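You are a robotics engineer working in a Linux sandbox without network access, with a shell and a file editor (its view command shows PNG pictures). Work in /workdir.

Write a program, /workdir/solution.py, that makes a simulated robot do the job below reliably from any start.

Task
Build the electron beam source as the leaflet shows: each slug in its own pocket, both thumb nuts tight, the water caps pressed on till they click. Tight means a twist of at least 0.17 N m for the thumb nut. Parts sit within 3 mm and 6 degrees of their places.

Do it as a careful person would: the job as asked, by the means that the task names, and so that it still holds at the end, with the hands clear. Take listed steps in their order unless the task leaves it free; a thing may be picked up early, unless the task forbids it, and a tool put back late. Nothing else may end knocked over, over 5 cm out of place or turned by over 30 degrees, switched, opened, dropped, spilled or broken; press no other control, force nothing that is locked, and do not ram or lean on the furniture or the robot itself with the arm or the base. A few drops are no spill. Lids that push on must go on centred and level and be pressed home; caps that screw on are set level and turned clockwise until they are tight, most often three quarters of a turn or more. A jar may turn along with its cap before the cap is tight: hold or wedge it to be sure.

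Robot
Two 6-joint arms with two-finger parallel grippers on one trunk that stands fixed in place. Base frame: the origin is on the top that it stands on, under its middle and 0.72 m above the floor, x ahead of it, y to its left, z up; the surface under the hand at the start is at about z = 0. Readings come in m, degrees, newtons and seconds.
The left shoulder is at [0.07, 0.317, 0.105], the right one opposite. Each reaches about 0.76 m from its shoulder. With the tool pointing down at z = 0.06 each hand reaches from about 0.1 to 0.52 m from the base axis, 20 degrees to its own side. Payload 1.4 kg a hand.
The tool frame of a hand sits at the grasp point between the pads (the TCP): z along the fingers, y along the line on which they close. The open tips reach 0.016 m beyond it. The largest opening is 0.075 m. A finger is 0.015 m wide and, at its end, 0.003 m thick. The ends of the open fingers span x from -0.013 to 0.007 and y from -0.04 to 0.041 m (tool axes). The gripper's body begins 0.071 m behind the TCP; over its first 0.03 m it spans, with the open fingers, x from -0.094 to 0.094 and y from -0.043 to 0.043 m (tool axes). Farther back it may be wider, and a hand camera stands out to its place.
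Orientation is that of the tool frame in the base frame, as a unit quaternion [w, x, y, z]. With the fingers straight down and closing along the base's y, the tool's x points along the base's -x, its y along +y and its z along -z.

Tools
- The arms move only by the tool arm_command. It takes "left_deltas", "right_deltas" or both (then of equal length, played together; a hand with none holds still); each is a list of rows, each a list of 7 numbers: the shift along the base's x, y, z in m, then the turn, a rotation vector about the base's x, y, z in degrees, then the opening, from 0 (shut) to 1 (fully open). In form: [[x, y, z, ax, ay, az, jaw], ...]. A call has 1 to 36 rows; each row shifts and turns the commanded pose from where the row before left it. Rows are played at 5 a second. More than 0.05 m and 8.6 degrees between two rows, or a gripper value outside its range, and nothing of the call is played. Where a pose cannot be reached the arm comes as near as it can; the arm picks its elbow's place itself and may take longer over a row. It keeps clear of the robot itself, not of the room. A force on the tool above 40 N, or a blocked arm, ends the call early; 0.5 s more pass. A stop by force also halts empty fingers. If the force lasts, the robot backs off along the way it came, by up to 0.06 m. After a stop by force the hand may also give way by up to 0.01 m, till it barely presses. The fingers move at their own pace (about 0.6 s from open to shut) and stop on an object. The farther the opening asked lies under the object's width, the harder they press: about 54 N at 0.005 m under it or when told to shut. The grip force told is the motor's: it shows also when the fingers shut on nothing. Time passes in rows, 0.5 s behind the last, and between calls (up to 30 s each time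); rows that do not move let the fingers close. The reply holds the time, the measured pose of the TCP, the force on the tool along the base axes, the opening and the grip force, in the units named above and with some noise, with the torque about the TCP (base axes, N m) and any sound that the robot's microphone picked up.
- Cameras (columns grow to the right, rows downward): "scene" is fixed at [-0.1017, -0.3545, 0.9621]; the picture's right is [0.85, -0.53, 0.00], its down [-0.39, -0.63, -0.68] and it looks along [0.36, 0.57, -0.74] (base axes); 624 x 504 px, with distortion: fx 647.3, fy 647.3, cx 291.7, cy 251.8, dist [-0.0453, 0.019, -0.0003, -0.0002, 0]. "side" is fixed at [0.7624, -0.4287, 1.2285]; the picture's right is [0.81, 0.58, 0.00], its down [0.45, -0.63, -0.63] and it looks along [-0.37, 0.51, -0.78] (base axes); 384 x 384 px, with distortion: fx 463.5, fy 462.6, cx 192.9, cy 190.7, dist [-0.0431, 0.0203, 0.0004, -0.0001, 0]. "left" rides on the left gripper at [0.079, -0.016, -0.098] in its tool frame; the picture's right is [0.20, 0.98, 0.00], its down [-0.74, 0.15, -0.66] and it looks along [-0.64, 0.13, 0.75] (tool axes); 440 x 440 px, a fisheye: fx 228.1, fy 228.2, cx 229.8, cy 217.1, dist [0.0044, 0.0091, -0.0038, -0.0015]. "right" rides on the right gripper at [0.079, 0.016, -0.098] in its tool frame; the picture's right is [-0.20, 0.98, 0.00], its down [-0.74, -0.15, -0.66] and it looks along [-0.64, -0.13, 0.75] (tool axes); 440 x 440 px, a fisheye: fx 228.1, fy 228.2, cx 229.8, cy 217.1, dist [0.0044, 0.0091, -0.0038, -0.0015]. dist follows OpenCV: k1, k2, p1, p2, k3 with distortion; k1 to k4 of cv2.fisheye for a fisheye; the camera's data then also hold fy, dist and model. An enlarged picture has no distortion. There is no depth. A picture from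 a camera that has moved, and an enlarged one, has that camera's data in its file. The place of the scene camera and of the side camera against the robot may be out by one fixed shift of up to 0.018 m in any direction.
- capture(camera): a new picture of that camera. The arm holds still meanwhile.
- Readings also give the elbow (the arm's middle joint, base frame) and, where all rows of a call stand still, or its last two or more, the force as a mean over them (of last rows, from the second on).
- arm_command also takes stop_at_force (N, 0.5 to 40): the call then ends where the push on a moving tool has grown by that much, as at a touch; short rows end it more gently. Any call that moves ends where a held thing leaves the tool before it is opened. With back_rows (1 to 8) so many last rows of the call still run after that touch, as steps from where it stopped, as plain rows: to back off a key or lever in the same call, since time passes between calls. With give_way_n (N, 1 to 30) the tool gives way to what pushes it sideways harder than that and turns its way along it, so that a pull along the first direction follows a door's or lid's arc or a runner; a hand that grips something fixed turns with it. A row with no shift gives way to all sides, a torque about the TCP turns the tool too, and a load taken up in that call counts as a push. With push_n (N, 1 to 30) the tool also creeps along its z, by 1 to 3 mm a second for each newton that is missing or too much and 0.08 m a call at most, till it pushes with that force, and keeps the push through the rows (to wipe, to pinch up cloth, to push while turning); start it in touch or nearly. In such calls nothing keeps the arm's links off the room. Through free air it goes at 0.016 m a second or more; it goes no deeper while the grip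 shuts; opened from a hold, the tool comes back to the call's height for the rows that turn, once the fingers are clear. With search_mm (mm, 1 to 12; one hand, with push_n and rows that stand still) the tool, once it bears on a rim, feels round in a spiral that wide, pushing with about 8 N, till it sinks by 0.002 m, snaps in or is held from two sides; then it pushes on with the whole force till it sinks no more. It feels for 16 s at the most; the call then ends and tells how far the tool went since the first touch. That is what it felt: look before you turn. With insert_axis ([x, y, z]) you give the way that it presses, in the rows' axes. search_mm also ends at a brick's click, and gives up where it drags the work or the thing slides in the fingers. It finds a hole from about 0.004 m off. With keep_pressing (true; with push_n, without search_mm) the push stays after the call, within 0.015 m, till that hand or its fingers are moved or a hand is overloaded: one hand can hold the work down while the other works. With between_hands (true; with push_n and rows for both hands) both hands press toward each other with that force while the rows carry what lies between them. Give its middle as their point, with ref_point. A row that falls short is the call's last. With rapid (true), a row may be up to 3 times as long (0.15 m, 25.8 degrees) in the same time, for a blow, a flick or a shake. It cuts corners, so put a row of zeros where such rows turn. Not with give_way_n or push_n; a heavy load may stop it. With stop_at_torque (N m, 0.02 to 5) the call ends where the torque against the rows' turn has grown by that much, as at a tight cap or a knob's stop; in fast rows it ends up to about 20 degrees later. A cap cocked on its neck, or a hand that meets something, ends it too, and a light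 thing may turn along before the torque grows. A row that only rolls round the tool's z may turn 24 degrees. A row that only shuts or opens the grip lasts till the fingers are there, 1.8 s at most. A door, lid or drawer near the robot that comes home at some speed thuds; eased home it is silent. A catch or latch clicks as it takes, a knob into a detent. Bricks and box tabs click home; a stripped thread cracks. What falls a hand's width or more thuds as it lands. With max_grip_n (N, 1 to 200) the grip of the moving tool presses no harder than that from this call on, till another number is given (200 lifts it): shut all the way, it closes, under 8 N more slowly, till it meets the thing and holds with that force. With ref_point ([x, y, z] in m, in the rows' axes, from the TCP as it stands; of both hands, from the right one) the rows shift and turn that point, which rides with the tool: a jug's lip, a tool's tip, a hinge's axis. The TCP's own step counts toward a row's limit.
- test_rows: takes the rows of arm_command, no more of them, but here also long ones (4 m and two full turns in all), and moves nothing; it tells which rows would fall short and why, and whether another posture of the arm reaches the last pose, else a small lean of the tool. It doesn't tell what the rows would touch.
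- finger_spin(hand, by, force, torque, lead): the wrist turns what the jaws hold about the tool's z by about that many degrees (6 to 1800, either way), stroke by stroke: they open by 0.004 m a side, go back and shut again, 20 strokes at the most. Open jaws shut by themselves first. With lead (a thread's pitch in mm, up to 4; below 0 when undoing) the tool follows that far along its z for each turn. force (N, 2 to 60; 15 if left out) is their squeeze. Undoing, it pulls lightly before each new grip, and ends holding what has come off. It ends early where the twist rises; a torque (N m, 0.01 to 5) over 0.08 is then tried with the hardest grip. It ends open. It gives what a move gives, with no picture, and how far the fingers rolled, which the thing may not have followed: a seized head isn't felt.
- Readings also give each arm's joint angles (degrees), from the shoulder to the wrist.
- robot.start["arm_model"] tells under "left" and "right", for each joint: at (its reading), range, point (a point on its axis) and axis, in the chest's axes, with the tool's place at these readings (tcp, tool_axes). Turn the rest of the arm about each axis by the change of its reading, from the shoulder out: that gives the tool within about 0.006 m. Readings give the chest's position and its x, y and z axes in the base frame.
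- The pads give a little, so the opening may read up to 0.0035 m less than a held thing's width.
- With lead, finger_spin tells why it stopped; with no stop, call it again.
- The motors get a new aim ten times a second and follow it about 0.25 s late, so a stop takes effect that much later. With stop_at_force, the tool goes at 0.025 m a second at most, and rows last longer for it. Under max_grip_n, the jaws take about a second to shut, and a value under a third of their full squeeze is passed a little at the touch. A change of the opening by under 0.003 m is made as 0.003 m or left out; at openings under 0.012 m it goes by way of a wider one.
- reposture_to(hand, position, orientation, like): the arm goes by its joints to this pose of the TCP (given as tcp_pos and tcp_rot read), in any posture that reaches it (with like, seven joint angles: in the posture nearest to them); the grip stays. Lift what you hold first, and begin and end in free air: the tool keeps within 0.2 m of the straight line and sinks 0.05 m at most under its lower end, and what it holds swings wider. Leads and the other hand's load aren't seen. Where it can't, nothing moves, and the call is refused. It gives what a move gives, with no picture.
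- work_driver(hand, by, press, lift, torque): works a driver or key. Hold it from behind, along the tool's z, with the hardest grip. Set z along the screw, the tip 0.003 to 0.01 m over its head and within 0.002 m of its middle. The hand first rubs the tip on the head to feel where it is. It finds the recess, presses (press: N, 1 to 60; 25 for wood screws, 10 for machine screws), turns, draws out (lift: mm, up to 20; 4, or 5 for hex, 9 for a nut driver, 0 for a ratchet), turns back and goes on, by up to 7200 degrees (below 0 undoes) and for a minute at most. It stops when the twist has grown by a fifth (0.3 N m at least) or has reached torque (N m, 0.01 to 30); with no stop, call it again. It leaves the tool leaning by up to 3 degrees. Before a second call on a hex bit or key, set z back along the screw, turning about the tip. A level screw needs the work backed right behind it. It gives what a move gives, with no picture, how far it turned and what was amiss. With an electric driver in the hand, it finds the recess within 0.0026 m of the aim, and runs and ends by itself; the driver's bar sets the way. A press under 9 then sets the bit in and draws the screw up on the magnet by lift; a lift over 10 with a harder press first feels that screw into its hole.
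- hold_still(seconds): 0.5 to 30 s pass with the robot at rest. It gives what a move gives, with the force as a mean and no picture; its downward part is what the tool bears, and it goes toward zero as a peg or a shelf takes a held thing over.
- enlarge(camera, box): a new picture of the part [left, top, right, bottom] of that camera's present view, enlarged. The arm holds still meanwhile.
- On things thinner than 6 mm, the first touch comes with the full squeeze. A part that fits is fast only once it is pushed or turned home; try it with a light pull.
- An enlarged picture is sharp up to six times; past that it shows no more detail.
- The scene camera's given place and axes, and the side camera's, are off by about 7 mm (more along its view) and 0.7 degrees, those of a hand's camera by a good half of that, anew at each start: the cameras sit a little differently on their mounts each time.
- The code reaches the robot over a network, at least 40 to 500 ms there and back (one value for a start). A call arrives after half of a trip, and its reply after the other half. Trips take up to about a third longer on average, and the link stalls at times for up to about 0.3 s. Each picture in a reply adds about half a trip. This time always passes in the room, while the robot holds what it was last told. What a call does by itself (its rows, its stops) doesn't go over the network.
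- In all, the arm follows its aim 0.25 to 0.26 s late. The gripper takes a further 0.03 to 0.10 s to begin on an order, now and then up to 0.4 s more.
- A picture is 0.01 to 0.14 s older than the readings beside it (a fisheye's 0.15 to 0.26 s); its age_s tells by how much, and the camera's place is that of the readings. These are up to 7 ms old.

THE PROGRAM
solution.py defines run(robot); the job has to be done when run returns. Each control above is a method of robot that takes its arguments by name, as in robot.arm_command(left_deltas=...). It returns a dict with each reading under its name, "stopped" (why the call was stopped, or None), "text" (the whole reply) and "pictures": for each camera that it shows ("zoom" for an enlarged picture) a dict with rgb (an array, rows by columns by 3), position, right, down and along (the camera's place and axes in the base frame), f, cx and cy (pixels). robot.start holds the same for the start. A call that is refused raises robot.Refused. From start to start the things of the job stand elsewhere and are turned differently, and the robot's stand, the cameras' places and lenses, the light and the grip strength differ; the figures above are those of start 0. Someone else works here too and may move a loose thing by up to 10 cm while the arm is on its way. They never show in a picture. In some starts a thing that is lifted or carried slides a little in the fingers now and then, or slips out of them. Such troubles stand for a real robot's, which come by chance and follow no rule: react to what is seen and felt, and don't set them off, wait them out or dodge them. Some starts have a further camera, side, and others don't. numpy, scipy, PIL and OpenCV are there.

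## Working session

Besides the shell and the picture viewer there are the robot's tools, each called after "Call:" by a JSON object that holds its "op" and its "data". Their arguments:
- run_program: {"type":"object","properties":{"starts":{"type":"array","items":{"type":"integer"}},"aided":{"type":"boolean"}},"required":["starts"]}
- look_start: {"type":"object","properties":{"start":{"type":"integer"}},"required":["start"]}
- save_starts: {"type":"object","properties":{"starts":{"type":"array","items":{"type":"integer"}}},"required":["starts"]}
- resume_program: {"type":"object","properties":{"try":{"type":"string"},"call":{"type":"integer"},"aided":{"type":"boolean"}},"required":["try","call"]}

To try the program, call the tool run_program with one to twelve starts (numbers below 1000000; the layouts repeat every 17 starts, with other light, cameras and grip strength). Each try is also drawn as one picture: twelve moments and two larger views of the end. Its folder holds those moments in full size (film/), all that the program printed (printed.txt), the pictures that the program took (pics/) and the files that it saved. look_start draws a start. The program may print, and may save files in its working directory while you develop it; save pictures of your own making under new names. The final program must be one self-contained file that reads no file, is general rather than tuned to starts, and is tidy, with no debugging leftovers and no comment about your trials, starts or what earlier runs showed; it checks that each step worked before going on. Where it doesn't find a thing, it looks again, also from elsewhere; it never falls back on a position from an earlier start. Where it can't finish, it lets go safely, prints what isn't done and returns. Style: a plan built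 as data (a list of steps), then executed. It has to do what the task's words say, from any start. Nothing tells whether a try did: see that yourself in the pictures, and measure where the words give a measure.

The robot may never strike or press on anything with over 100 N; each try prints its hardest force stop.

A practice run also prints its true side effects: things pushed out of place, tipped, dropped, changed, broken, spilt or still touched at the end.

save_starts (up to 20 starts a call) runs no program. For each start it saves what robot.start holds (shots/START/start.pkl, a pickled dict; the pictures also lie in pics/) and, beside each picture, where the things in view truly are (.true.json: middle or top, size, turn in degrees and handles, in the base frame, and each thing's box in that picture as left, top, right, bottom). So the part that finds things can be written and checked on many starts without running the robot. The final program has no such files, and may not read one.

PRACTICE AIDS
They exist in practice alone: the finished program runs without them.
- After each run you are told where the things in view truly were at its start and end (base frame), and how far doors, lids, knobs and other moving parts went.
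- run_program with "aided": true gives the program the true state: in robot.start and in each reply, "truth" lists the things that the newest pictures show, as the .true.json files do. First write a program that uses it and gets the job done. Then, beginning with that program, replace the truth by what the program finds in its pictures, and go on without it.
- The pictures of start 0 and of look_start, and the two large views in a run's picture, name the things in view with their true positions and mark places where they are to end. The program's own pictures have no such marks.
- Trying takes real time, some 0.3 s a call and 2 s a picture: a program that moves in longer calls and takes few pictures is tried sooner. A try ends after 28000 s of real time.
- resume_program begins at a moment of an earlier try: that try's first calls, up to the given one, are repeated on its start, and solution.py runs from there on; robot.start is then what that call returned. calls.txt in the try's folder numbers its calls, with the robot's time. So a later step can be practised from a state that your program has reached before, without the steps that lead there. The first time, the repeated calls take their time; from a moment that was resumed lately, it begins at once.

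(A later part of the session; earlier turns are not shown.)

```bash
cd /workdir; python - <<'E'
from PIL import Image, ImageDraw
ks=[160,161,162,163,164,166,167,168,169,170,171]
for n,grp in enumerate([ks[:6],ks[6:]]):
    S=Image.new('RGB',(1500,800))
    for i,k in enumerate(grp):
        im=Image.open(f'runs/045_start{k}/film.png').convert('RGB')
        c=im.crop((996,400,1244,600)).resize((496,400),Image.LANCZOS)
        ImageDraw.Draw(c).text((4,4),str(k),fill='yellow')
        S.paste(c,((i%3)*500,(i//3)*400))
    S.save(f'pics/e045_{n}.png')
E
cat src/e_cell.py
```

```text
# ------------------------------------------------------------------------------------------- cell

CELL_HEIGHT = 8.0    # the bench is searched in cells, each a point this high over it


class Post:
    """A camera that stands in the room."""

    def __init__(self, cell, camera, lens):
        self.cell, self.camera, self.lens, self.eye = cell, camera, lens, lens[:3, 3]
        self.tiles = [np.r_[corner, corner + 1] * np.tile(camera.size / 3, 2) for corner in grid(*[np.linspace(0, 2, 9)] * 2)]

    def screens(self):
        return [arm.body() for arm in self.cell.arms] + self.cell.screens()

    def view(self, box):
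        return View(self.camera.enlarge(box), self.lens, self.screens())

    def look_at(self, points, margin=5):
        return self.view(self.camera.box(self.lens, points, margin))

    def coverage(self, points):
        """Which of the points each tile would show."""
        pixels, tiles = self.camera.pixels(self.lens, points), np.array(self.tiles)[:, None]
        clear = ~np.any([screen.hides(points, self.eye) for screen in self.screens()], axis=0)
        clear &= 3 * self.camera.f / norm(points - self.eye, axis=1) > 1.0
        return clear & ((pixels > tiles[..., :2] + 12) & (pixels < tiles[..., 2:] - 12)).all(-1)


def find_plate(camera):
    """The plate's pose in the robot's frame as a camera has it, or None."""
    whole = View(camera.enlarge(np.r_[0, 0, camera.size]), camera.reading)
    spots = grid(np.arange(100, 650, 5), np.arange(-550, 550, 5), [0])
    for turns in ([0], [-12, -6, 6, 12]):
        for _, start in best_poses(whole, PLATE, shift(), turns, spots, 4, 5, 200):
            found = fit(PLATE, start, spread(8, 8, 10, 0.7, 0.7, 2), whole)
            if found.score > 0.45:
                close = View(camera.enlarge(camera.box(camera.reading, moved(found.pose, PLATE_MARKS), 8)), camera.reading)
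                found = fit(PLATE, found.pose, spread(3, 3, 5, 0.7, 0.7, 1), close)
                if found.score > 0.45:
                    return found.pose
    return None


def leaflet_in(view):
    """The leaflet's pose, or None. Only poses that face the camera count: edge-on it would match any line."""
    spots, options = grid(np.arange(150, 420, 4), np.arange(-380, 380, 5), [0]), []
    for turn in np.arange(-24, 25, 3):
        middle, face = moved(rot('z', turn), [on_leaflet(0, 150), (-0.866, 0, 0.5)])
        facing = spots[unit(view.eye - spots - middle) @ face > 0.4]
        options += best_poses(view, LEAFLET, shift(), [turn], facing, 3, 1, 150) if len(facing) else []
    starts = [start for _, start in sorted(options, key=lambda option: -option[0])[:3]]
    found = max((fit(LEAFLET, start, spread(6, 6, 2, 0.5, 0.5, 2), view) for start in starts), key=Fit.merit, default=None)
    if found and found.merit() > 0.57 and found.share > 0.5:
        return shift(*found.pose[:2, 3]) @ rot('z', heading(found.pose[:, 0]))
    return None


def rests(kind, disturbed):
    """The poses in which a part may be found, each with the turn after which it looks the same."""
    falls = kind.falls() if disturbed or kind.shape is CAP else []
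    if kind.repeat:
        return [(shift(), kind.repeat)] + [(pose, 360) for pose in falls]
    return [(shift(), 0), *zip(falls, (360, 0) if kind.shape in (LINER, NUT) else (180,))]


def sightings(view, kinds, cells, disturbed):
    """Parts of these kinds that seem to rest in the cells, the likeliest first."""
    found = []
    for kind in kinds:
        size = norm(kind.shape.high[:2])
        pitch = 5.0 if size > 35 else 10 / 3
        spots = (cells[:, None] + grid(*[np.arange(pitch / 2 - 5, 5, pitch)] * 2, [-CELL_HEIGHT])).reshape(-1, 3)
        for rest, repeat in rests(kind, disturbed):
            turns = np.arange(0, repeat or 1, 7.5 if size > 35 else 20)
            starts = best_poses(view, kind.shape, rest, turns, spots, pitch / 2.5, 4, 50 + 50 * (size > 70))
            found += [examine(view, kind, start) for score, start in starts if score > 0.3]
    return sorted((pair for pair in found if pair[0] > 0.5), key=lambda pair: -pair[0])


def examine(view, kind, start):
    """How well a part of this kind fits near a resting pose, and that part."""
    starts = kind.both_ways(start) if kind.two_ended else [start]
    fits = [fit(kind.shape, start, spread_at(start, 3, 0.5, 0.5, 8), view) for start in starts]
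    # Till a close look tells, its top is rather taken to face the camera.
    start, found = max(zip(starts, fits), key=lambda pair: pair[1].merit() + 0.08 * (moved(inv(pair[0]), [view.eye])[0, 2] > 0))
    colour = colour_of(view, kind, found.pose)
    if found.share < 0.4 or (kind.colours and not colour):
        return 0.0, None
    doubts = 0.1 * (1 - found.share) + 5 * max(abs(found.swell) - 0.03, 0)
    return (found.score + found.weakest) / 2 - doubts, Part(kind, slid(start, found.pose), colour)


def slid(rest, pose):
    """A resting pose, shifted and turned along the bench toward another pose."""
    return stepped(rest, step_between(rest, pose) * [1, 1, 0, 0, 0, 1])


def colour_of(view, kind, pose, but=None):
    middle, edges = Thing(kind.shape, pose).middle, view.edges_of(kind.shape, pose, but)[0]
    points = middle + 0.7 * (moved(pose, edges[:, :3]) - middle)
    return colour_among(kind.colours, *view.colour(points)) if len(points) else None


class Cell:
    """The bench, what stands on it, and the arms and cameras round it."""

    def __init__(self, robot, kit):
        self.robot, self.kit, self.parts, self.posts, self.racks = robot, Counter(kit), [], [], []
        self.plate, self.leaflet, self.surveyed, self.stand = Thing(PLATE, shift()), LEAFLET_ZONE, False, None
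        self.attempt, self.shunned = None, []    # arm and tool pose: now meant, and where things went wrong
        self.refuted, self.sounds = [], ''       # parts that were not there on a closer look; what was heard
        self.arms = [Arm(self, side) for side in ('left', 'right')]

    def other(self, arm):
        return self.arms[arm is self.arms[0]]

    @property
    def trunk(self):
        return Thing(TRUNK, shift(*np.mean([arm.errors[arm.FOOT] for arm in self.arms], axis=0)) @ self.stand)

    def screens(self):
        """What may hide something from a camera."""
        fixed = [self.plate, self.trunk] + [Thing(PEDESTAL, arm.foot()) for arm in self.arms]
        return fixed + [self.leaflet] * (self.leaflet is not LEAFLET_ZONE) + self.racks + self.parts

    def obstacles(self, arm, but=None, parked=False):
        other = self.other(arm)
        fixed = [self.plate, self.leaflet, self.trunk, Thing(PEDESTAL_ZONE, other.foot())] + self.racks
        loose = [part for part in self.parts if part not in (arm.load, but)] + [UNKNOWN_PARTS] * (not self.surveyed)
        return fixed + SURROUNDINGS + loose + [other.body(other.parking if parked else None)]

    # Getting to know the place

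    def place_cameras(self):
        """Finds the plate, and by it where the robot and the room's cameras stand."""
        for name in ('scene', 'side'):
            if name in self.robot.start['pictures']:
                camera = Camera(self.robot, name)
                plate = find_plate(camera)
                if plate is not None:
                    self.posts.append(Post(self, camera, inv(plate) @ camera.reading))
                    if self.stand is None:
                        self.stand = inv(shift(*plate[:2, 3]) @ rot('z', heading(plate[:, 0])))
        if self.stand is None:
            for arm in self.arms:
                arm.draw_in()
            raise Trouble('the base plate is not in sight')

    def calibrate(self, arm):
        """Sights the plate from postures that tell the most about the arm's errors."""
        mounted = arm.find_mount()
        count, stations = int(arm.look_at_plate()), arm.stations(6000)
        distances = norm(arm.frames(stations)[3][:, :3, 3], axis=1)
        stations = stations[(arm.in_view(stations, PLATE_MARKS).mean(1) > 0.6) & (distances < distances.min() + 300)]
        for _ in range(14):
            if count >= 6 and mounted:
                return
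            k = arm.visit(stations, arm.doubt(stations) - 0.01 * norm(stations - arm.joints, axis=1))
            stations = stations[norm(stations - stations[k], axis=1) > 15]
            mounted = mounted or arm.find_mount()
            count += arm.look_at_plate()
        raise Trouble(f'the {arm.side} hand camera does not make out the plate and the fingers')

    def find_leaflet(self, arm):
        """Until it is found, the arms keep off all places where it might stand."""
        marks = moved(shift(220), [on_leaflet(y, up) for y, up in grid(np.arange(-250, 251, 50), [0, 100, 200])])
        stations = arm.stations()
        for _ in range(2):
            if self.leaflet is LEAFLET_ZONE:
                k = arm.visit(stations, arm.in_view(stations, marks).mean(1) - 0.001 * norm(stations - arm.joints, axis=1))
                pose = leaflet_in(arm.look_at(marks[arm.in_view(stations[k], marks)], 20))
                self.leaflet = LEAFLET_ZONE if pose is None else Thing(LEAFLET, pose)
                stations = stations[norm(stations - stations[k], axis=1) > 40]

    def park(self, arm):
        """Folds an arm away, toward its own side as far as there is room."""
        if arm.parking is None:
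            swing, out = grid(np.arange(-20, 61, 10), [160, 200, 240]).T
            stations = posture(swing if arm.side == 'left' else -swing, out, 150, -5, 0, 0)
            arm.parking = stations[arm.visit(stations, swing - out / 4)]
        elif not arm.parked:
            arm.travel(arm.parking)

    def call(self, arm):
        """Makes room for an arm."""
        self.park(self.other(arm))
        return arm

    # Finding the parts

    def missing(self):
        return self.kit - Counter(part.name for part in self.parts)

    def detect(self, viewer, box, cells, least):
        """Adds the missing parts that show in a picture; tells which of the cells it showed."""
        view = viewer.view(box)
        shown = view.sees(cells) & (view.f / norm(cells - view.eye, axis=1) > 0.9)
        if shown.any():
            busy = cells[shown][view.busy(cells[shown])]
            kinds = [kind for kind in KINDS.values() if any(name.endswith(kind.name) for name in self.missing())]
            kinds = [RACK_OF_POLES if kind.shape is POLE and not self.racks else kind for kind in kinds]
            for _, part in sightings(view, kinds, busy, self.surveyed) if len(busy) else []:
                if part.name in self.missing() and self.may_be(part):
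                    score, part = examine(viewer.look_at(part.corners), part.kind, part.pose)
                    if score > least and part.name in self.missing():
                        self.add(part)
        pixels = view.project(cells)
        return shown & ((pixels > 25) & (pixels < view.size - 25)).all(1)

    def may_be(self, part):
        """Whether there is room for a part where it seems to be, and that pose has not been refuted."""
        skin = moved(part.pose, part.points)
        points, slack = np.vstack([skin, part.middle + 0.6 * (skin - part.middle)]), np.repeat([-4.0, 0.0], len(skin))
        alike = [other for other in self.refuted if other.name == part.name and abs(other.pose[:3, 2] @ part.pose[:3, 2]) > 0.95]
        return (all(thing.gaps(points, slack, 5).min() > 0 for thing in self.screens())
                and all(norm(other.middle - part.middle) > 6 for other in alike))

    def add(self, part):
        if part.kind is RACK_OF_POLES:
            self.racks.append(Thing(RACK, part.pose))
            self.parts += [Part(KINDS[part.name], part.pose @ slot, None) for slot in RACK_SLOTS]
        else:
            part.ends_known &= not (part.kind.two_ended and self.surveyed)
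            self.parts.append(part)

    def lose(self, part):
        """Notes that a part is not where it was thought to be."""
        self.parts.remove(part)
        self.refuted.append(part)

    def search(self, names):
        """Looks over the bench till none of the named parts is missing, beginning where they were lost."""
        cells = grid(np.arange(*BENCH[0], 10), np.arange(*BENCH[1], 10), [CELL_HEIGHT])
        cells[PLATE.distance(cells) < 0, 2] += 12 * self.surveyed
        cells = cells[(PLATE.distance(cells) > 3) & (self.leaflet.gaps(cells, np.zeros(len(cells)), 9) > 3)]
        lost = [part.middle[:2] for part in self.refuted if part.name in names][-3:]
        near = np.any([norm(cells[:, :2] - place, axis=1) < 140 for place in lost], axis=0)
        if near.any():
            self.comb(names, cells[near], 6)
        self.comb(names, cells, 40)
        if set(names) & set(self.missing()):
            self.refuted = []

    def comb(self, names, cells, turns):
        """Looks at the cells, each time with the camera that sees the most of those still open.

        A second look from the same place promises little, so the cells get seen from several.
        """
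        odds, chances = np.ones(len(cells)), {post: np.full(len(cells), 0.95) for post in self.posts}
        for arm, box in [(arm, box) for arm in self.arms for box in arm.tiles if not arm.parked]:
            if set(names) & set(self.missing()):
                odds = np.where(self.detect(arm, box, cells, 0.68), 0.05 * odds, odds)
        for turn in range(turns):
            if not set(names) & set(self.missing()):
                return
            least = 0.67 - 0.003 * turn
            options = [(shown @ (chances[post] * odds), post, box, shown)
                       for post in self.posts for shown, box in zip(post.coverage(cells), post.tiles)]
            merit, post, box, shown = max(options, key=lambda option: option[0], default=(0, None, None, None))
            if merit > 0.04 * odds.sum():
                shown = shown | self.detect(post, box, cells, least)
                odds = odds * (1 - shown * chances[post])
                chances[post][shown] /= 4
            else:
                arm, meant = self.go_and_see(cells, odds)
                shown = np.any([self.detect(arm, box, cells, least) for box in arm.tiles], axis=0)
                odds = odds * np.where(shown, 0.05, np.where(meant, 0.4, 1))

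    def go_and_see(self, cells, odds):
        """Takes a hand camera to where it sees the most of what is still open."""
        def seen(arm, joints, points):
            eyes = (arm.frames(joints)[3] @ arm.mount)[..., None, :3, 3]
            return arm.in_view(joints, points) & (norm(points - eyes, axis=-1) < 450)

        options = []
        for arm in self.arms:
            stations = arm.stations(900)
            stations = stations[arm.clearance(stations, self.obstacles(arm, parked=True), floor=FLOOR) > 22]
            merits = seen(arm, stations, cells[::7]) @ odds[::7] * (1 - 0.001 * norm(stations - arm.joints, axis=1))
            options.append((merits.max(), arm, stations, merits))
        _, arm, stations, merits = max(options, key=lambda option: option[0])
        return arm, seen(arm, stations[self.call(arm).visit(stations, merits)], cells)

    def go_close(self, part, merit=lambda eyes: 0.0):
        """Takes a hand camera to where it has a clear, close view of a part."""
        options = []
        for arm in self.arms:
            stations = arm.stations(6000)
            stations = stations[arm.in_view(stations, [part.middle])[:, 0] & (norm(stations - arm.joints, axis=1) > 25)]
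            eyes = (arm.frames(stations)[3] @ arm.mount)[:, :3, 3]
            merits = merit(eyes) - norm(eyes - part.middle, axis=1) - 0.1 * norm(stations - arm.joints, axis=1)
            best = np.argsort(-merits)[:60]
            best = best[arm.clearance(stations[best], self.obstacles(arm, parked=True), floor=FLOOR) > 22] if len(best) else best
            for k in best:
                merits[k] -= 300 * any(screen.hides(part.middle[None], eyes[k])[0] for screen in self.screens() if screen is not part)
            options += [(merits[best].max(), arm, stations[best], merits[best])] if len(best) else []
        if not options:
            raise Trouble(f'no hand can get a view of the {part.name}')
        _, arm, stations, merits = max(options, key=lambda option: option[0])
        self.call(arm).visit(stations, merits)
        return arm

    def shows(self, arm, part):
        """Whether a hand camera sees a part about where it was; if so, notes where exactly."""
        view = arm.look_at(part.corners, 14)
        found = arm.sight(view, part, spread_at(part.pose, 4, 0.25, 0.3, 6), 0.6, tries=6)
        beyond_doubt = len(part.kind.colours) < 2 and found.merit() > 0.75
        there = (found.weakest > 0.45 and found.share > 0.3
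                 and (beyond_doubt or colour_of(view, part.kind, found.pose, part) == part.colour))
        part.pose = found.pose if there else part.pose
        return there

    def confirm(self, arm, part):
        """Makes sure that a part is still there; if it does not show, it is looked at from elsewhere."""
        if self.shows(arm, part):
            return
        arm.rise_clear()
        if self.shows(self.go_close(part), part):
            raise Trouble(f'the {part.name} does not show well from over it')
        self.lose(part)
        raise Trouble(f'the {part.name} is not where it was')

    def tell_ends(self, part):
        """Finds which way round a part is, by a close look at one of its ends."""
        arm = self.go_close(part, lambda eyes: -1000 * (np.abs(unit(eyes - part.middle) @ part.pose[:3, 2]) < 0.5))
        view = arm.look_at(part.corners, 14)
        fits = [(fit(part.shape, pose, spread_at(pose, 4, 1.5, 0.5, 6), view, part, 4), pose) for pose in part.kind.both_ways(part.pose)]
        found, rest = max(fits, key=lambda pair: pair[0].evidence)
        part.pose = slid(rest, found.pose) if found.weakest > 0.45 else part.pose
        self.confirm(arm, part)
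        part.ends_known = found.weakest > 0.45
        if not part.ends_known:
            raise Trouble(f'the ends of the {part.name} cannot be told apart')
```

View /workdir/pics/e045_0.png

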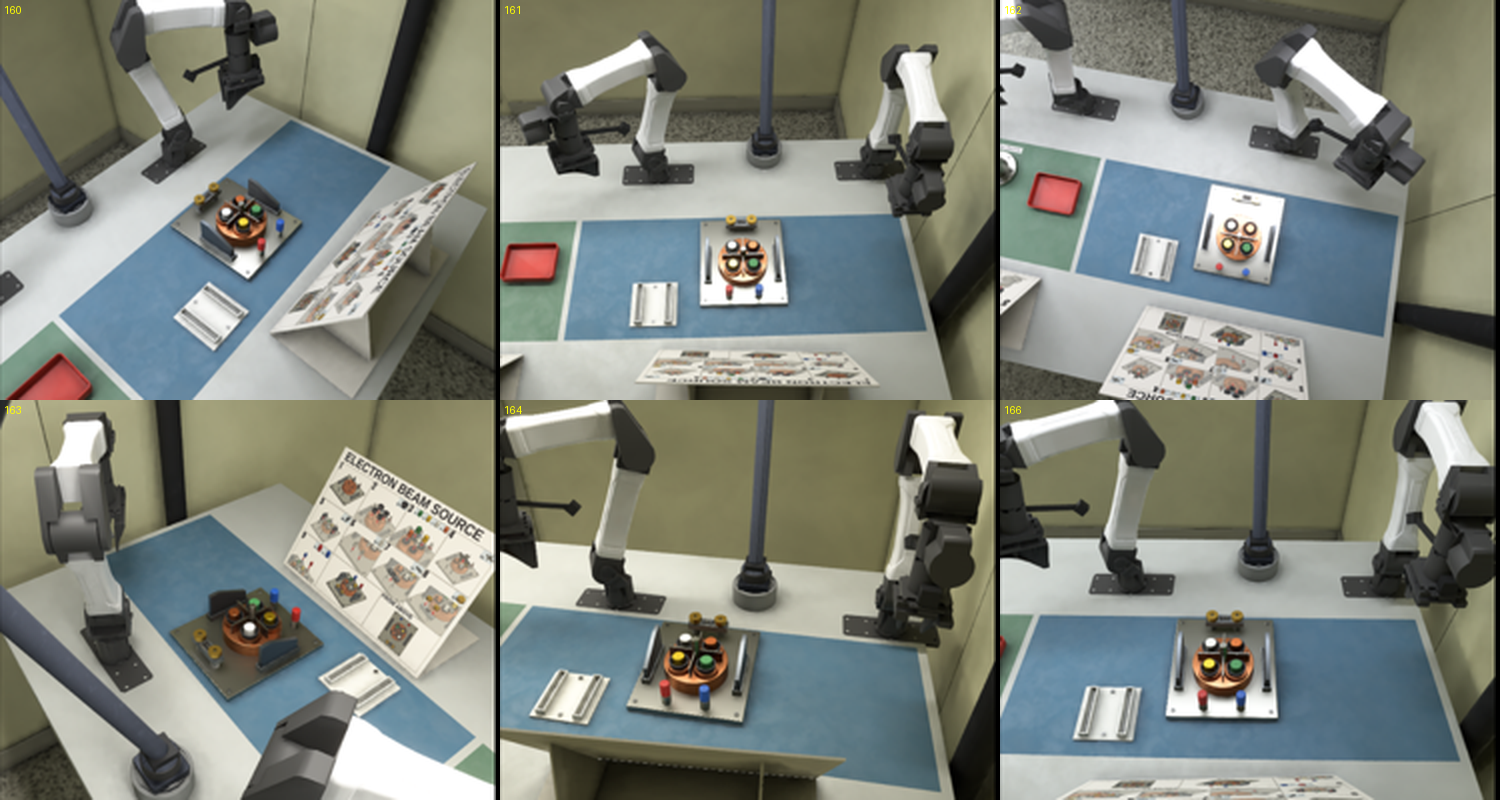

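```bash
cd /workdir; cat src/c_vision.py
```

```text
# ----------------------------------------------------------------------------------------- vision

class Fit(NamedTuple):
    """How a shape's edges lie on those of a picture."""
    pose: np.ndarray
    cover: np.ndarray        # the covariance of the pose's twist
    score: float = 0.0       # how well the edges match
    weakest: float = 0.0     # the same for those of the direction that matches worst
    share: float = 0.0       # how many of them are in sight
    swell: float = 0.0       # how much larger than its shape the thing looks
    evidence: float = 0.0    # how many more of its edge points show than are missing

    def merit(self):
        return 0.7 * self.score + 0.3 * self.weakest


class View:
    """An enlarged picture, the pose of its camera and the things that may stand in its way."""

    def __init__(self, picture, camera, screens=()):
        self.rgb, self.f = np.asarray(picture['rgb']), picture['f']
        self.centre = np.array([picture['cx'], picture['cy']]) - 0.4
        self.size = np.array(self.rgb.shape[1::-1])
        self.camera, self.screens = camera, list(screens)
        self.tones = 100 * np.sqrt(self.rgb.astype(np.float32) / 255 + 0.02)
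        self.cache = {}

    @property
    def eye(self):
        return self.camera[:3, 3]

    def project(self, points):
        local = moved(inv(self.camera), points)
        return self.f * local[..., :2] / np.maximum(local[..., 2:], 1e-3) + self.centre

    def sees(self, points, but=None):
        pixels = self.project(points)
        seen = ((pixels > 2) & (pixels < self.size - 3)).all(1)
        for screen in self.screens:
            if screen is not but and seen.any():
                seen[seen] = ~screen.hides(points[seen], self.eye)
        return seen

    def field(self, blur, soft):
        """Squared gradients, at twice their angle, in units of the picture's grain (soft: under 1)."""
        level = int(round(2 * np.log2(max(blur, 0.8) / 0.8)))
        if (level, soft) not in self.cache:
            if soft:
                field = self.field(blur, False)
                field = field / (1 + norm(field, axis=2, keepdims=True))
            else:
                sigma = 0.8 * 2 ** (level / 2)
                smooth = cv2.GaussianBlur(self.tones, (0, 0), sigma)
                gx, gy = (cv2.Sobel(smooth, -1, i, 1 - i, scale=sigma / 6.4) for i in (1, 0))
                field = np.dstack([(gx * gx - gy * gy).sum(2), (2 * gx * gy).sum(2)])
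                field /= np.clip(6 * np.percentile(norm(field[::3, ::3], axis=2), 35), 0.3, 2.5) * sigma ** 0.5
            self.cache[level, soft] = field
        return self.cache[level, soft]

    def across(self, pixels, normals, blur, soft=False):
        """How strongly edges with these normals show at these pixels."""
        flat = pixels.reshape(len(pixels), -1, 2).astype(np.float32)
        found = np.vstack([cv2.remap(self.field(blur, soft), flat[i:i + 30000], None, cv2.INTER_LINEAR)
                           for i in range(0, len(flat), 30000)]).reshape(pixels.shape)
        nx, ny = normals[..., 0], normals[..., 1]
        return found[..., 0] * (nx * nx - ny * ny) + found[..., 1] * 2 * nx * ny

    def sweep(self, edges, spots, tolerance):
        """How well the edges show when they are shifted to each of the spots."""
        turn = self.camera[:3, :3].astype(np.float32)
        spots, ways = (spots - self.eye).astype(np.float32) @ turn, edges[:, 3:6].astype(np.float32) @ turn
        x, y, z = (spots[:, k, None] + edges[:, :3].astype(np.float32) @ turn[:, k] for k in range(3))
        z = np.maximum(z, 1)
        x, y = x / z, y / z
        nx, ny = ways[:, 1] - y * ways[:, 2], x * ways[:, 2] - ways[:, 0]
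        pixels = np.stack([x, y], -1) * np.float32(self.f) + self.centre.astype(np.float32)
        blur = tolerance * self.f / np.median(norm(spots[::17], axis=1))
        return (self.across(pixels, np.stack([nx, ny], -1), blur, True) / (nx * nx + ny * ny + 1e-6)).mean(1)

    def normals(self, points, directions):
        along = unit(self.project(points + 0.2 * directions) - self.project(points))
        return along[..., ::-1] * [1, -1]

    def trace(self, pose, edges):
        """Pixels and normals of edge points, and how the pixels move with a twist of the pose."""
        points = moved(pose, edges[:, :3])
        pixels = self.project(points)
        rates = np.stack([(self.project(points + 0.01 * pose[:3, k]) - pixels) / 0.01 for k in range(3)], -1)
        rates = np.concatenate([rates, np.radians(np.cross(edges[:, None, :3], rates))], -1)
        return pixels, self.normals(points, edges[:, 3:6] @ pose[:3, :3].T), rates

    def edges_of(self, shape, pose, but=None):
        """The edges in sight, and their share of those that face the camera."""
        edges = shape.edges(moved(inv(pose), [self.eye])[0])
        seen = self.sees(moved(pose, edges[:, :3] + 3 * edges[:, 6:]), but)
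        return edges[seen], seen.sum() / max(len(seen), 1)

    def peaks(self, pixels, normals, width):
        """Offsets and strengths of the edges met along each normal."""
        stride = max(0.75, width / 3)
        offsets = stride * np.arange(-9, 10)
        profile = np.sqrt(self.across(pixels[:, None] + offsets[:, None] * normals[:, None],
                                      normals[:, None], 0.8 * stride).clip(0))
        a, b, c = profile[:, :-2], profile[:, 1:-1], profile[:, 2:]
        strength = (b >= a) * (b > c) * (b > 0.7) * b * b / (1.5 + b * b)
        return offsets[1:-1] + stride * np.clip(0.5 * (a - c) / np.minimum(a - 2 * b + c, -1e-6), -1, 1), strength

    def colour(self, points):
        """Hue (degrees), saturation and brightness at the points."""
        pixels = self.project(points).round().clip(0, self.size - 1).astype(int)
        middling = np.median(self.rgb[pixels[:, 1], pixels[:, 0]], axis=0).astype(np.float32) / 255
        return cv2.cvtColor(middling[None, None], cv2.COLOR_RGB2HSV)[0, 0]

    def busy(self, points):
        """Whether there are edges within about 10 mm of the points."""
        scale, pixels = self.f / np.median(norm(points - self.eye, axis=1)), self.project(points).astype(int)
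        edges = cv2.blur(norm(self.field(1.2 * scale, True), axis=2), (int(20 * scale),) * 2)
        return edges[pixels[:, 1], pixels[:, 0]] > 0.12


def best_cells(scores, places, apart, count):
    """Indices of the highest scores, no two of them closer together than apart."""
    scores, chosen = scores.copy(), []
    while len(chosen) < count and len(scores) and scores.max() > -np.inf:
        chosen.append(int(scores.argmax()))
        scores[norm(places - places[chosen[-1]], axis=1) < apart] = -np.inf
    return chosen


def refine(shape, start, prior, view, pose, width, but):
    """Draws the shape's edges onto those of the picture, from width pixels off down to under one.

    Blur makes things look a little larger or smaller than they are, so the size is fitted too.
    """
    scale = view.f / norm(Thing(shape, pose).middle - view.eye)
    weight, state = np.zeros((7, 7)), np.zeros(7)
    weight[:6, :6], weight[6, 6] = inv(prior), (shape.high[:2].max() / (0.03 + 0.25 / scale)) ** 2
    widths = np.geomspace(max(width, 1.5), 0.7, 4 + int(2 * np.log2(max(width, 1))))
    for k, width in enumerate(widths):
        if k in (0, len(widths) - 2):
            edges, share = view.edges_of(shape, pose, but)
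            if len(edges) < 12:
                return Fit(start, prior)
        pixels, normals, rates = view.trace(pose, edges)
        rates = np.einsum('ni,nij->nj', normals, rates)
        rates = np.c_[rates, (rates[:, :3] * (edges[:, :3] - shape.middle)).sum(1)]
        offsets, strength = view.peaks(pixels, normals, width)
        slack = np.hypot(width, 0.12 * view.f / norm(moved(pose, edges[:, :3]) - view.eye, axis=1))[:, None]
        trust = min(1.0, 60 / len(rates)) / (0.5 * slack[:, 0]) ** 2
        before, state[:6] = np.r_[untwist(inv(start) @ pose), 0], 0
        for _ in range(3):
            misses = (offsets - (rates @ state)[:, None]) / slack
            belief = strength * np.exp(-0.5 * misses ** 2)
            belief /= belief.sum(1, keepdims=True) + 0.15
            information = weight + rates.T @ (rates * (trust * belief.sum(1))[:, None])
            state = np.linalg.solve(information, rates.T @ (trust * (belief * offsets).sum(1)) - weight @ before)
        pose = pose @ twist(state)
    matches = (strength * np.exp(-0.25 * misses ** 2)).max(1)
    by_direction = np.linalg.eigvals(np.linalg.solve(normals.T @ normals + 1e-3 * np.eye(2), normals.T * matches @ normals))
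    return Fit(pose, inv(information)[:6, :6], matches.mean(), by_direction.real.min(), share, state[6], (2 * matches - 1).sum())


def fit(shape, start, prior, view, but=None, tries=2):
    """The pose near start at which the shape fits the view best; prior is the twist's covariance."""
    edges, _ = view.edges_of(shape, start, but)
    if len(edges) < 8:
        return Fit(start, prior)
    pixels, normals, rates = view.trace(start, edges[::1 + len(edges) // 300])
    drift = rates.mean(0)
    cover = drift @ prior @ drift.T + np.eye(2)
    reach = 3 * np.sqrt(np.linalg.eigvalsh(cover).max())
    gain = prior @ drift.T @ inv(cover)
    warp = np.sqrt(np.einsum('nij,jk,nik->n', rates, prior - gain @ drift @ prior, rates).mean())
    stride = max(1.0, reach / 16, warp / 3)
    shifts = grid(*[np.arange(-np.ceil(reach / stride), np.ceil(reach / stride) + 1) * stride] * 2)
    odds = np.einsum('ni,ij,nj->n', shifts, inv(cover), shifts)
    shifts, odds = shifts[odds < 12], odds[odds < 12]
    scores = view.across(shifts[:, None] + pixels, normals, 0.8 * stride, soft=True).mean(1) - 0.003 * odds
    fits = [refine(shape, start, prior, view, start @ twist(gain @ shifts[k]), max(1.5 * stride, warp), but)
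            for k in best_cells(scores, shifts, 3 * stride, tries)]
    misfit = [untwist(inv(start) @ found.pose) for found in fits]
    return fits[int(np.argmax([f.merit() - 0.002 * v @ inv(prior) @ v for f, v in zip(fits, misfit)]))]


def turned_edges(shape, pose, eye, count):
    """Some of the edges that the eye sees, from the point on the bench under the pose."""
    edges = shape.edges(moved(inv(pose), [eye])[0])
    edges = edges[np.linspace(0, len(edges) - 1, min(count, len(edges))).astype(int)]
    return np.c_[moved(pose, edges[:, :3]) - pose[:3, 3] * [1, 1, 0], edges[:, 3:6] @ pose[:3, :3].T]


def best_poses(view, shape, rest, turns, spots, tolerance, count, points=50):
    """Scores and poses at which the shape, resting so and turned by any of the turns, may show."""
    poses = rot('z', turns) @ rest
    middle = shift(*spots[:, :2].mean(0))
    scores = np.array([view.sweep(turned_edges(shape, middle @ pose, view.eye, points), spots, tolerance) for pose in poses])
    poses[:, :2, 3] = 0
    return [(scores[:, k].max(), shift(*spots[k]) @ poses[scores[:, k].argmax()])
            for k in best_cells(scores.max(0), spots, 15, count)]
```

View /workdir/pics/e045_1.png

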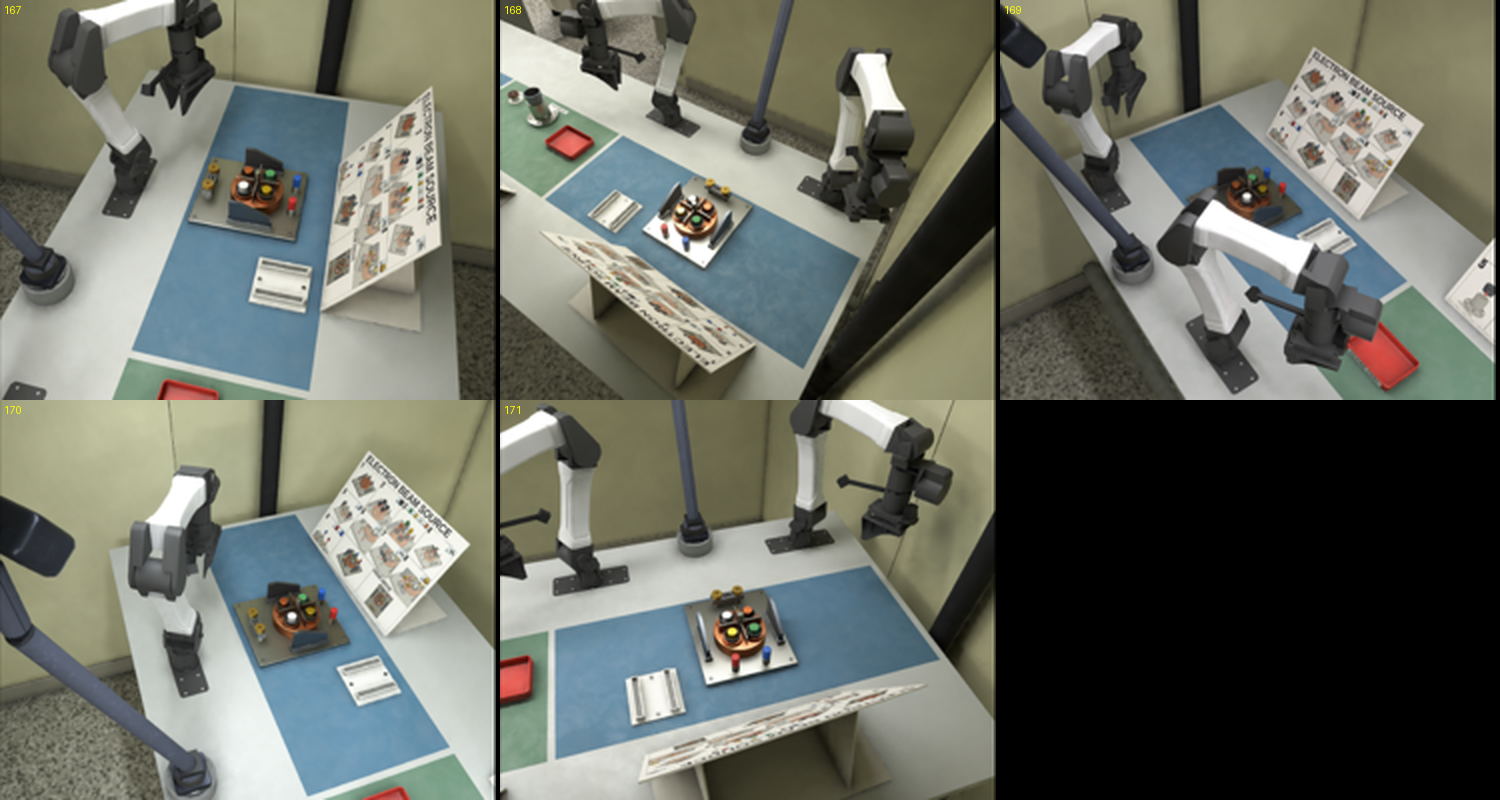

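```bash
cd /workdir; cat src/b_models.py; cat src/i_run.py
```

```text
# ------------------------------------------------------------------------------- the kit's shapes

POCKETS = {(a, b): (15.0 + 25 * a, 25.0 * b) for a in (1, -1) for b in (1, -1)}
STUDS = {side: (-93.0, 26.0 * side) for side in (1, -1)}
NIPPLES = {side: (100.0, 35.0 * side) for side in (1, -1)}
THREAD = 1.0    # the pitch of the M6 studs
TIGHT = 0.17    # N m, for a thumb nut
SLOTS = {side: (15.0, 85.0 * side) for side in (1, -1)}


def loop(xs, ys, z):
    return [(xs[i], ys[j], z) for i, j in ((0, 0), (1, 0), (1, 1), (0, 1), (0, 0))]


def ring(x, y, z, radius, count=12):
    return [(x + radius * np.cos(a), y + radius * np.sin(a), z) for a in np.linspace(0, 2 * np.pi, count + 1)]


def plate_shape():
    pieces = [block([-118.8, 118.8], [-104.4, 104.4], [0, 11.9], None),
              Lines(loop([-118.8, 118.8], [-104.4, 104.4], 11.9), pitch=4),
              Lathe([(0, 42), (59.8, 42), (59.8, 12)], 15, 0, 3)]
    for (a, b), (x, y) in POCKETS.items():
        pieces += [Lathe([(0, 42.5), (14.55, 42.5), (16.9, 51.65), (21.5, 51.65), (22.4, 42.2)], x, y, 2.5),
                   Lathe([(0, 14), (4.3, 14), (4.3, 12)], 107 * a, 92.1 * b, 3)]
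    for x, y in STUDS.values():
        pieces.append(Lathe([(0, 55.9), (1.8, 55.9), (2.9, 54.9), (2.9, 12)], x, y, 2))
    for x, y in NIPPLES.values():
        pieces += [Lathe([(0, 56.9), (3.8, 56.9), (4.85, 55.7), (4.85, 39.8), (8.4, 39.8), (8.4, 36)], x, y, 2),
                   Lathe([(0, 36), (9, 36), (9, 12)], x, y, None)]
    for x, y in SLOTS.values():
        pieces += [block([x - 49.5, x + 49.5], [y - 8.45, y + 8.45], [12, 26.5], 4),
                   Lines(*[[(x - 45, y + side, 26.5), (x + 45, y + side, 26.5)] for side in (5.9, -5.9)], pitch=4)]
    return Shape(*pieces)


PLATE = plate_shape()
PLATE_MARKS = np.vstack([grid(np.linspace(-119, 119, 7), np.linspace(-104, 104, 6), [12]), grid([-40, 70], [-50, 50], [52])])
LINER = Shape(Lathe([(0, 3.9), (12, 3.9), (15.48, 17), (18.57, 17), (14.1, 0), (0, 0)]))
SLUG = Shape(Lathe([(0, 24.1), (10.03, 24.1), (11.04, 23), (11.04, 0.5), (0, 0.5)], pitch=1.2))
INSULATOR = Shape(Lathe([(3.43, 0), (3.43, 17), (4.45, 18.1), (8.06, 18.1), (8.06, 0), (3.43, 0)], pitch=1))
NUT = Shape(Lathe([(3.33, 3), (3.33, 13), (12.6, 13), (12.6, 3), (3.33, 3)], pitch=1.2),
            Lathe([(7.1, 3), (7.1, 0), (4.2, 0), (3.33, 1), (0, 1)], pitch=1.2))
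CAP = Shape(Dome(8.83, 22.15, 1.7, 6.3, 18))
CROSS = Shape(block([-50, 50], [-1.5, 1.5], [0, 26]), block([-1.5, 1.5], [-50, 50], [0, 26]),
              Lathe([(0, 52), (6, 52), (7, 51), (7, 0)]))
EMITTER = Shape(block([-40, 40], [-10.85, 10.85], [0, 13.9]),
                Lines(*[ring(x, 0, z, 3.8) for x in (26, -26) for z in (-0.1, 14)], loop([-11, 11], [-6, 6], 14.2)))
POLE = Shape(Hull([(x, y, z) for y in (-4, 4) for x, z in ((-45, 0), (-45, 66), (-21.5, 66), (45, 36), (45, 0))]))
RACK = Shape(block([-56, 56], [-55, 55], [-10, 4.7], None), Lines(loop([-56, 56], [-55, 55], 4.7), pitch=3),
             *[block([-49.5, 49.5], [y - 8.3, y + 8.3], [5, 19.5], None) for y in (35, -35)],
             *[Lathe([(0, 8), (4, 8), (4, 5)], x, 0, 2) for x in (45, -45)])
RACK_SLOTS = [rot('z', turn) @ shift(0, 35, 5) for turn in (0, 180)]
SLOT_LEANS = [shift(z=7.7) @ rot('x', lean) @ shift(z=-7) for lean in (10, -10)]    # of a pole piece that has fallen in
FULL_RACK = Shape(*RACK.pieces, *[Hull(moved(slot, POLE.corners), 3) for slot in RACK_SLOTS])


@dataclass(frozen=True, eq=False)
class Kind:
    """A sort of part. Its frame lies under its middle; the fingers take it across its y."""
    name: str
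    shape: Shape
    width: float           # between the fingers
    tips: float            # how high over its foot the fingertips stay
    colours: tuple = ()    # bare metal has none of its own
    repeat: int = 0        # the turn about its z after which it looks the same; 0 if it is round
    spins: tuple = (0,)    # the turns about its z at which the fingers may take it
    grip_x: float = 0.0    # where along it they take hold
    lies: float = 90.0     # the tilt at which it lies on its side, if it is round
    tumbles: tuple = ()    # otherwise: the turn that stands it on end, then those that lay it down
    lying_grip_x: float = 0.0  # where along it the fingers take hold then
    two_ended: bool = False    # its ends differ, but only a close look tells which is which

    def span(self, hold):
        """Its width between the fingers, for a pose of the tool in its frame."""
        return self.shape.high[2] if abs(hold[2, 1]) > 0.7 else self.width

    def grounded(self, poses):
        """The poses, raised or lowered till it just touches the bench."""
        return shift(z=-moved(poses, self.shape.points)[..., 2].min(-1)) @ poses

    def resting(self, turn):
        """Its pose on the bench when it has been turned over like that."""
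        return self.grounded(turn @ shift(*-self.shape.middle))

    def falls(self):
        """The poses in which it may rest on the bench if it is not upright."""
        turns = self.tumbles if self.repeat else (('y', self.lies), ('y', 180))
        return [self.resting(rot(*turn)) for turn in turns]

    def settled(self, pose):
        """The pose in which it comes to rest on the bench when it is let go in this one."""
        if self.repeat:
            return pose
        lean = min((0, self.lies, 180), key=lambda lean: abs(lean - tilt(pose)))
        return shift(*Thing(self.shape, pose).middle[:2]) @ rot('z', heading(pose[:, 2])) @ self.resting(rot('y', lean))

    def both_ways(self, pose):
        """The pose, and the one that fills the same room end for end."""
        return pose, pose @ shift(z=self.shape.high[2]) @ rot('y', 180)


KINDS = {kind.name: kind for kind in (
    Kind('liner', LINER, 37, 11.0, ('black',), lies=75.3),
    Kind('slug', SLUG, 22, 16.0, ('green', 'yellow', 'orange', 'white')),
    Kind('cross', CROSS, 14, 34.0, repeat=90, spins=(0, 15, 30, 45, 60, 75)),
    Kind('pole piece', POLE, 8, 36.0, repeat=360, spins=(0, 180), grip_x=-6.0,
         tumbles=(('y', 90), ('x', 90), ('x', -90)), lying_grip_x=-33.0),
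    Kind('insulator', INSULATOR, 16, 5.0, ('white',)),
    Kind('emitter', EMITTER, 22, 3.0, repeat=180, tumbles=(('y', 90), ('x', 90), ('y', 180)), two_ended=True),
    Kind('nut', NUT, 25, 3.5, ('yellow',), two_ended=True),
    Kind('cap', CAP, 17.5, 8.0, ('red', 'blue'), two_ended=True))}
RACK_OF_POLES = Kind('pole piece', FULL_RACK, 0, 0, repeat=180)
HUES = {'red': 0, 'orange': 20, 'yellow': 50, 'green': 130, 'blue': 225}


def colour_among(colours, hue, saturation, brightness):
    """The name of the colour, if it is one of those given."""
    if 'black' in colours:
        return 'black' if brightness < 0.35 else None
    glare = brightness > 0.88 and 'white' not in colours
    if saturation < (0.1 if glare else 0.33):
        return 'white' if 'white' in colours and brightness > 0.3 else None
    miss, name = min([(abs((hue - HUES[name] + 180) % 360 - 180), name) for name in colours if name in HUES], default=(180, None))
    return name if miss < 35 and (name != 'blue' or saturation > 0.5) else None


class Part(Thing):
    """One of the kit's parts, where it was last seen."""

    def __init__(self, kind, pose, colour):
        super().__init__(kind.shape, pose)
        self.kind, self.colour, self.seated = kind, colour, False
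        self.ends_known = not kind.two_ended or tilt(pose) < 45
        self.name = f'{colour} {kind.name}' if len(kind.colours) > 1 else kind.name
        self.points = kind.shape.points[::1 + len(kind.shape.points) // 70]


# -------------------------------------------------------------------------------------- the bench

def on_leaflet(y, up, behind=0.0):
    return 0.5 * up + behind, y, 5 + 0.866 * up


def easel(half_width, pitch=None):
    """A board that leans back by 30 degrees, with its stand."""
    sides = (-half_width, half_width)
    return [Hull([on_leaflet(y, up, behind) for y in sides for up in (-5, 300) for behind in (0.5, 4)], pitch),
            Hull([(x, y - 50 * np.sign(y), z) for y in sides for x, z in ((4, 0), (190, 0), (190, 5), (110, 185))], None)]


LEAFLET = Shape(*easel(210), Lines(
    [on_leaflet(y, up) for y, up, _ in loop([-210, 210], [0, 300], 0)],
    *[[on_leaflet(200, up), on_leaflet(-200, up)] for up in (8, 94.5, 182, 269)],
    *[[on_leaflet(y, low), on_leaflet(y, high)] for y, low, high in
      ((200, 8, 269), (100, 8, 269), (0, 94.5, 269), (-100, 94.5, 269), (-200, 8, 269), (-50, 8, 94.5))], pitch=8))
LEAFLET_ZONE = Thing(Shape(*easel(600)), shift(180))
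BENCH = (-395.0, 330.0), (-445.0, 440.0)
SURROUNDINGS = [Thing(Shape(body), shift()) for body in (
    block([-1200, 600], [505, 900], [-100, 1200], None),
    Lathe([(0, 1200), (30, 1200), (30, -100)], 122, 473, None),
    block([-66, 57], [-612, -456], [0, 22], None),
    block([-115, 45], [-1000, -675], [0, 145], None))] + [Thing(Shape(*easel(300)), shift(200, -770))]
UNKNOWN_PARTS = Thing(Shape(block(*BENCH, [0, 72], None)), shift())


# -------------------------------------------------------------------------------------- the robot

TRUNK = Shape(Lathe([(0, 60), (51, 60), (51, 0)], pitch=None), block([-36, 36], [-30, 30], [50, 105], None),
              Hull([(x - 0.358 * up, y, 100 + up) for x, y, up in grid([-22, 22], [-20, 20], [0, 600])], None))
PEDESTAL = Shape(block([-37, 37], [-101, 101], [0, 8], None), Lathe([(0, 150), (48, 150), (48, 0)], pitch=None))
PEDESTAL_ZONE = Shape(block([-42, 42], [-114, 114], [0, 61], None), Lathe([(0, 160), (63, 160), (63, 0)], pitch=None))
DOWN = np.diag([-1.0, 1.0, -1.0, 1.0])
LIMITS = {'left': np.array([[-168, -80, 30, -86.5, -80, -115], [145, 114, 168, 86.5, 80, 115]]),
          'right': np.array([[-145, -80, 30, -86.5, -80, -115], [168, 114, 168, 86.5, 80, 115]])}
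STROKE = 75.0
FINGERTIP = 17.0

# Outlines of the left hand's fingers as its camera sees them: x, outward from the pad, z.
FINGER_OUTLINES = {
    -1: [(-53.0, 1.9, -34.6), (-11.9, -0.6, 11.6), (1.7, -0.2, 18.7), (3.6, 2.2, 18.1), (4.1, 7.2, -11.0), (4.2, 25.4, -55.0)],
    1: [(-50.2, 2.7, -33.8), (-8.3, 0.7, 15.3), (2.0, 1.7, 18.4), (4.4, 3.4, 17.0), (4.3, 8.5, -10.7), (4.5, 24.5, -49.5)]}
# Sections through a finger: z, from x, to x, thickness.
FINGER_SECTIONS = [(FINGERTIP, -7, 5.5, 3), (12, -13, 6, 4), (6, -18, 6, 5), (-1, -24, 6, 6), (-10, -32, 6, 8),
                   (-20, -41, 6, 12), (-32, -53, 6, 17), (-45, -72, 6, 23), (-58, -92, 6, 27)]


@lru_cache(maxsize=None)
def hand_shape(side, width):
    """The gripper at an opening, for what it hides and with the edges of its fingers."""
    mirror = 1 if side == 'left' else -1
    pieces = [block([-92, 9], [-72, 72], [-92, -60], None), Lathe([(0, -60), (32, -60), (32, -200)], -44, 0, None)]
    for finger, outline in FINGER_OUTLINES.items():
        pieces.append(Lines([(x, mirror * finger * (width / 2 + y), z) for x, y, z in outline], pitch=1.2))
        for sections in (FINGER_SECTIONS[:5], FINGER_SECTIONS[4:]):
            pieces.append(Hull([(x, finger * (width / 2 + y), z + 1) for z, *xs, thickness in sections
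                                for x in xs for y in (-0.5, thickness + 1)], None))
    return Shape(*pieces)


@lru_cache(maxsize=None)
def hand_balls(side, width):
    """Rows of x, y, z and radius in the tool frame."""
    rows = []
    for z, back, front, thickness in FINGER_SECTIONS:
        radius = thickness / 2
        for x in np.linspace(back + radius, front - radius, 5):
            rows += [(x, finger * (width / 2 + radius), min(z, FINGERTIP - radius), radius) for finger in (-1, 1)]
    rows += [(x, y, -81, 20) for x in (-76, -44, -10) for y in (-32, 0, 32)]
    rows += [(x, y, -70, 16) for x in (-80, -44, -8) for y in (width / 2 + 20, -width / 2 - 20)]
    rows += [(-44, 0, -115, 38), (-44, 0, -150, 38), (-74, 0, -104, 22)]
    lens = np.array([86, -16 if side == 'left' else 16, -107])
    rows += [(*lens, 24)] + [(*(lens + share * ([-44, 0, -125] - lens)), 12) for share in (0.25, 0.4, 0.55, 0.7)]
    return np.array(rows, float)


# Balls round the links: index of the link's frame, x, y, z, radius.
LINK_BALLS = np.array([(0, 0, 0, z, 42) for z in (60, 110, 160)] + [
    (0, 0, 0, 215, 52), (0, 0, 0, 264, 56), (1, -50, 0, 15, 56), (1, -58, 0, 65, 50), (1, -60, 0, 115, 38),
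    (1, -60, 0, 160, 38), (1, -60, 0, 205, 40), (1, -60, 0, 245, 48),
    (2, 0, 0, -74, 45), (2, 45, 0, -74, 45), (2, 25, 0, -30, 42)], float)




# ---------------------------------------------------------------------------------- carrying it out

def survey(cell):
    """Finds the plate, the arms' errors, the leaflet and the parts."""
    if cell.stand is None:
        cell.place_cameras()
    for arm in cell.arms:
        if arm.parking is None:
            cell.calibrate(arm)
            cell.find_leaflet(arm)
            cell.park(arm)
    cell.search(cell.kit)
    cell.surveyed = True


def get_clear(arm):
    """Gets a hand up and clear after a trouble, and notes if it has lost its load."""
    if arm.load and not arm.holds_load():
        arm.load.pose = arm.tool @ arm.held
        arm.cell.lose(arm.load)
        arm.load = None
    if not arm.load and arm.width < 60:
        arm.set_jaw(arm.width + 8)
    arm.rise_clear()


def recover(cell):
    """Finds out after a trouble what the hands still hold, and how."""
    for arm in cell.arms if cell.stand is not None else []:
        get_clear(arm)
        if arm.load and not inspect_load(arm):
            put_aside(arm)


def persist(cell, action, *arguments, tries=14):
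    """Tries an action till it works, each time from where things then are; tells whether it did."""
    used = 0
    while used < tries:
        cell.attempt = None
        try:
            if used:
                recover(cell)
            action(cell, *arguments)
            return True
        except (Trouble, ValueError, cell.robot.Refused) as trouble:
            print(f'Trouble: {trouble}')
            cell.shunned += [cell.attempt] if cell.attempt else []
            used += getattr(trouble, 'weight', 1)
    return False


def wind_up(cell, arm):
    """Leaves on the bench what a hand still holds, and folds the arm away."""
    get_clear(arm)
    if arm.load:
        put_aside(arm)
    cell.park(arm)


def release(cell, arm):
    """Lowers a held part straight down till it bears, and lets go of it."""
    if arm.load:
        arm.slide(np.r_[0, 0, -moved(arm.tool, arm.load_points())[:, 2].min() - 3, 0, 0, 0], 4.0, stop_at_force=10)
        let_go(arm, LIFT)


def run(robot):
    cell, to_do = Cell(robot, KIT), list(PLAN)
    if persist(cell, survey, tries=4):
        while to_do and persist(cell, to_do[0].skill, to_do[0]):
            print(f'Done: {to_do.pop(0)}')
    for arm in cell.arms if cell.stand is not None else []:
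        if not persist(cell, wind_up, arm, tries=3):
            persist(cell, release, arm, tries=2)
    for step in to_do:
        print(f'Not done: {step}')
```

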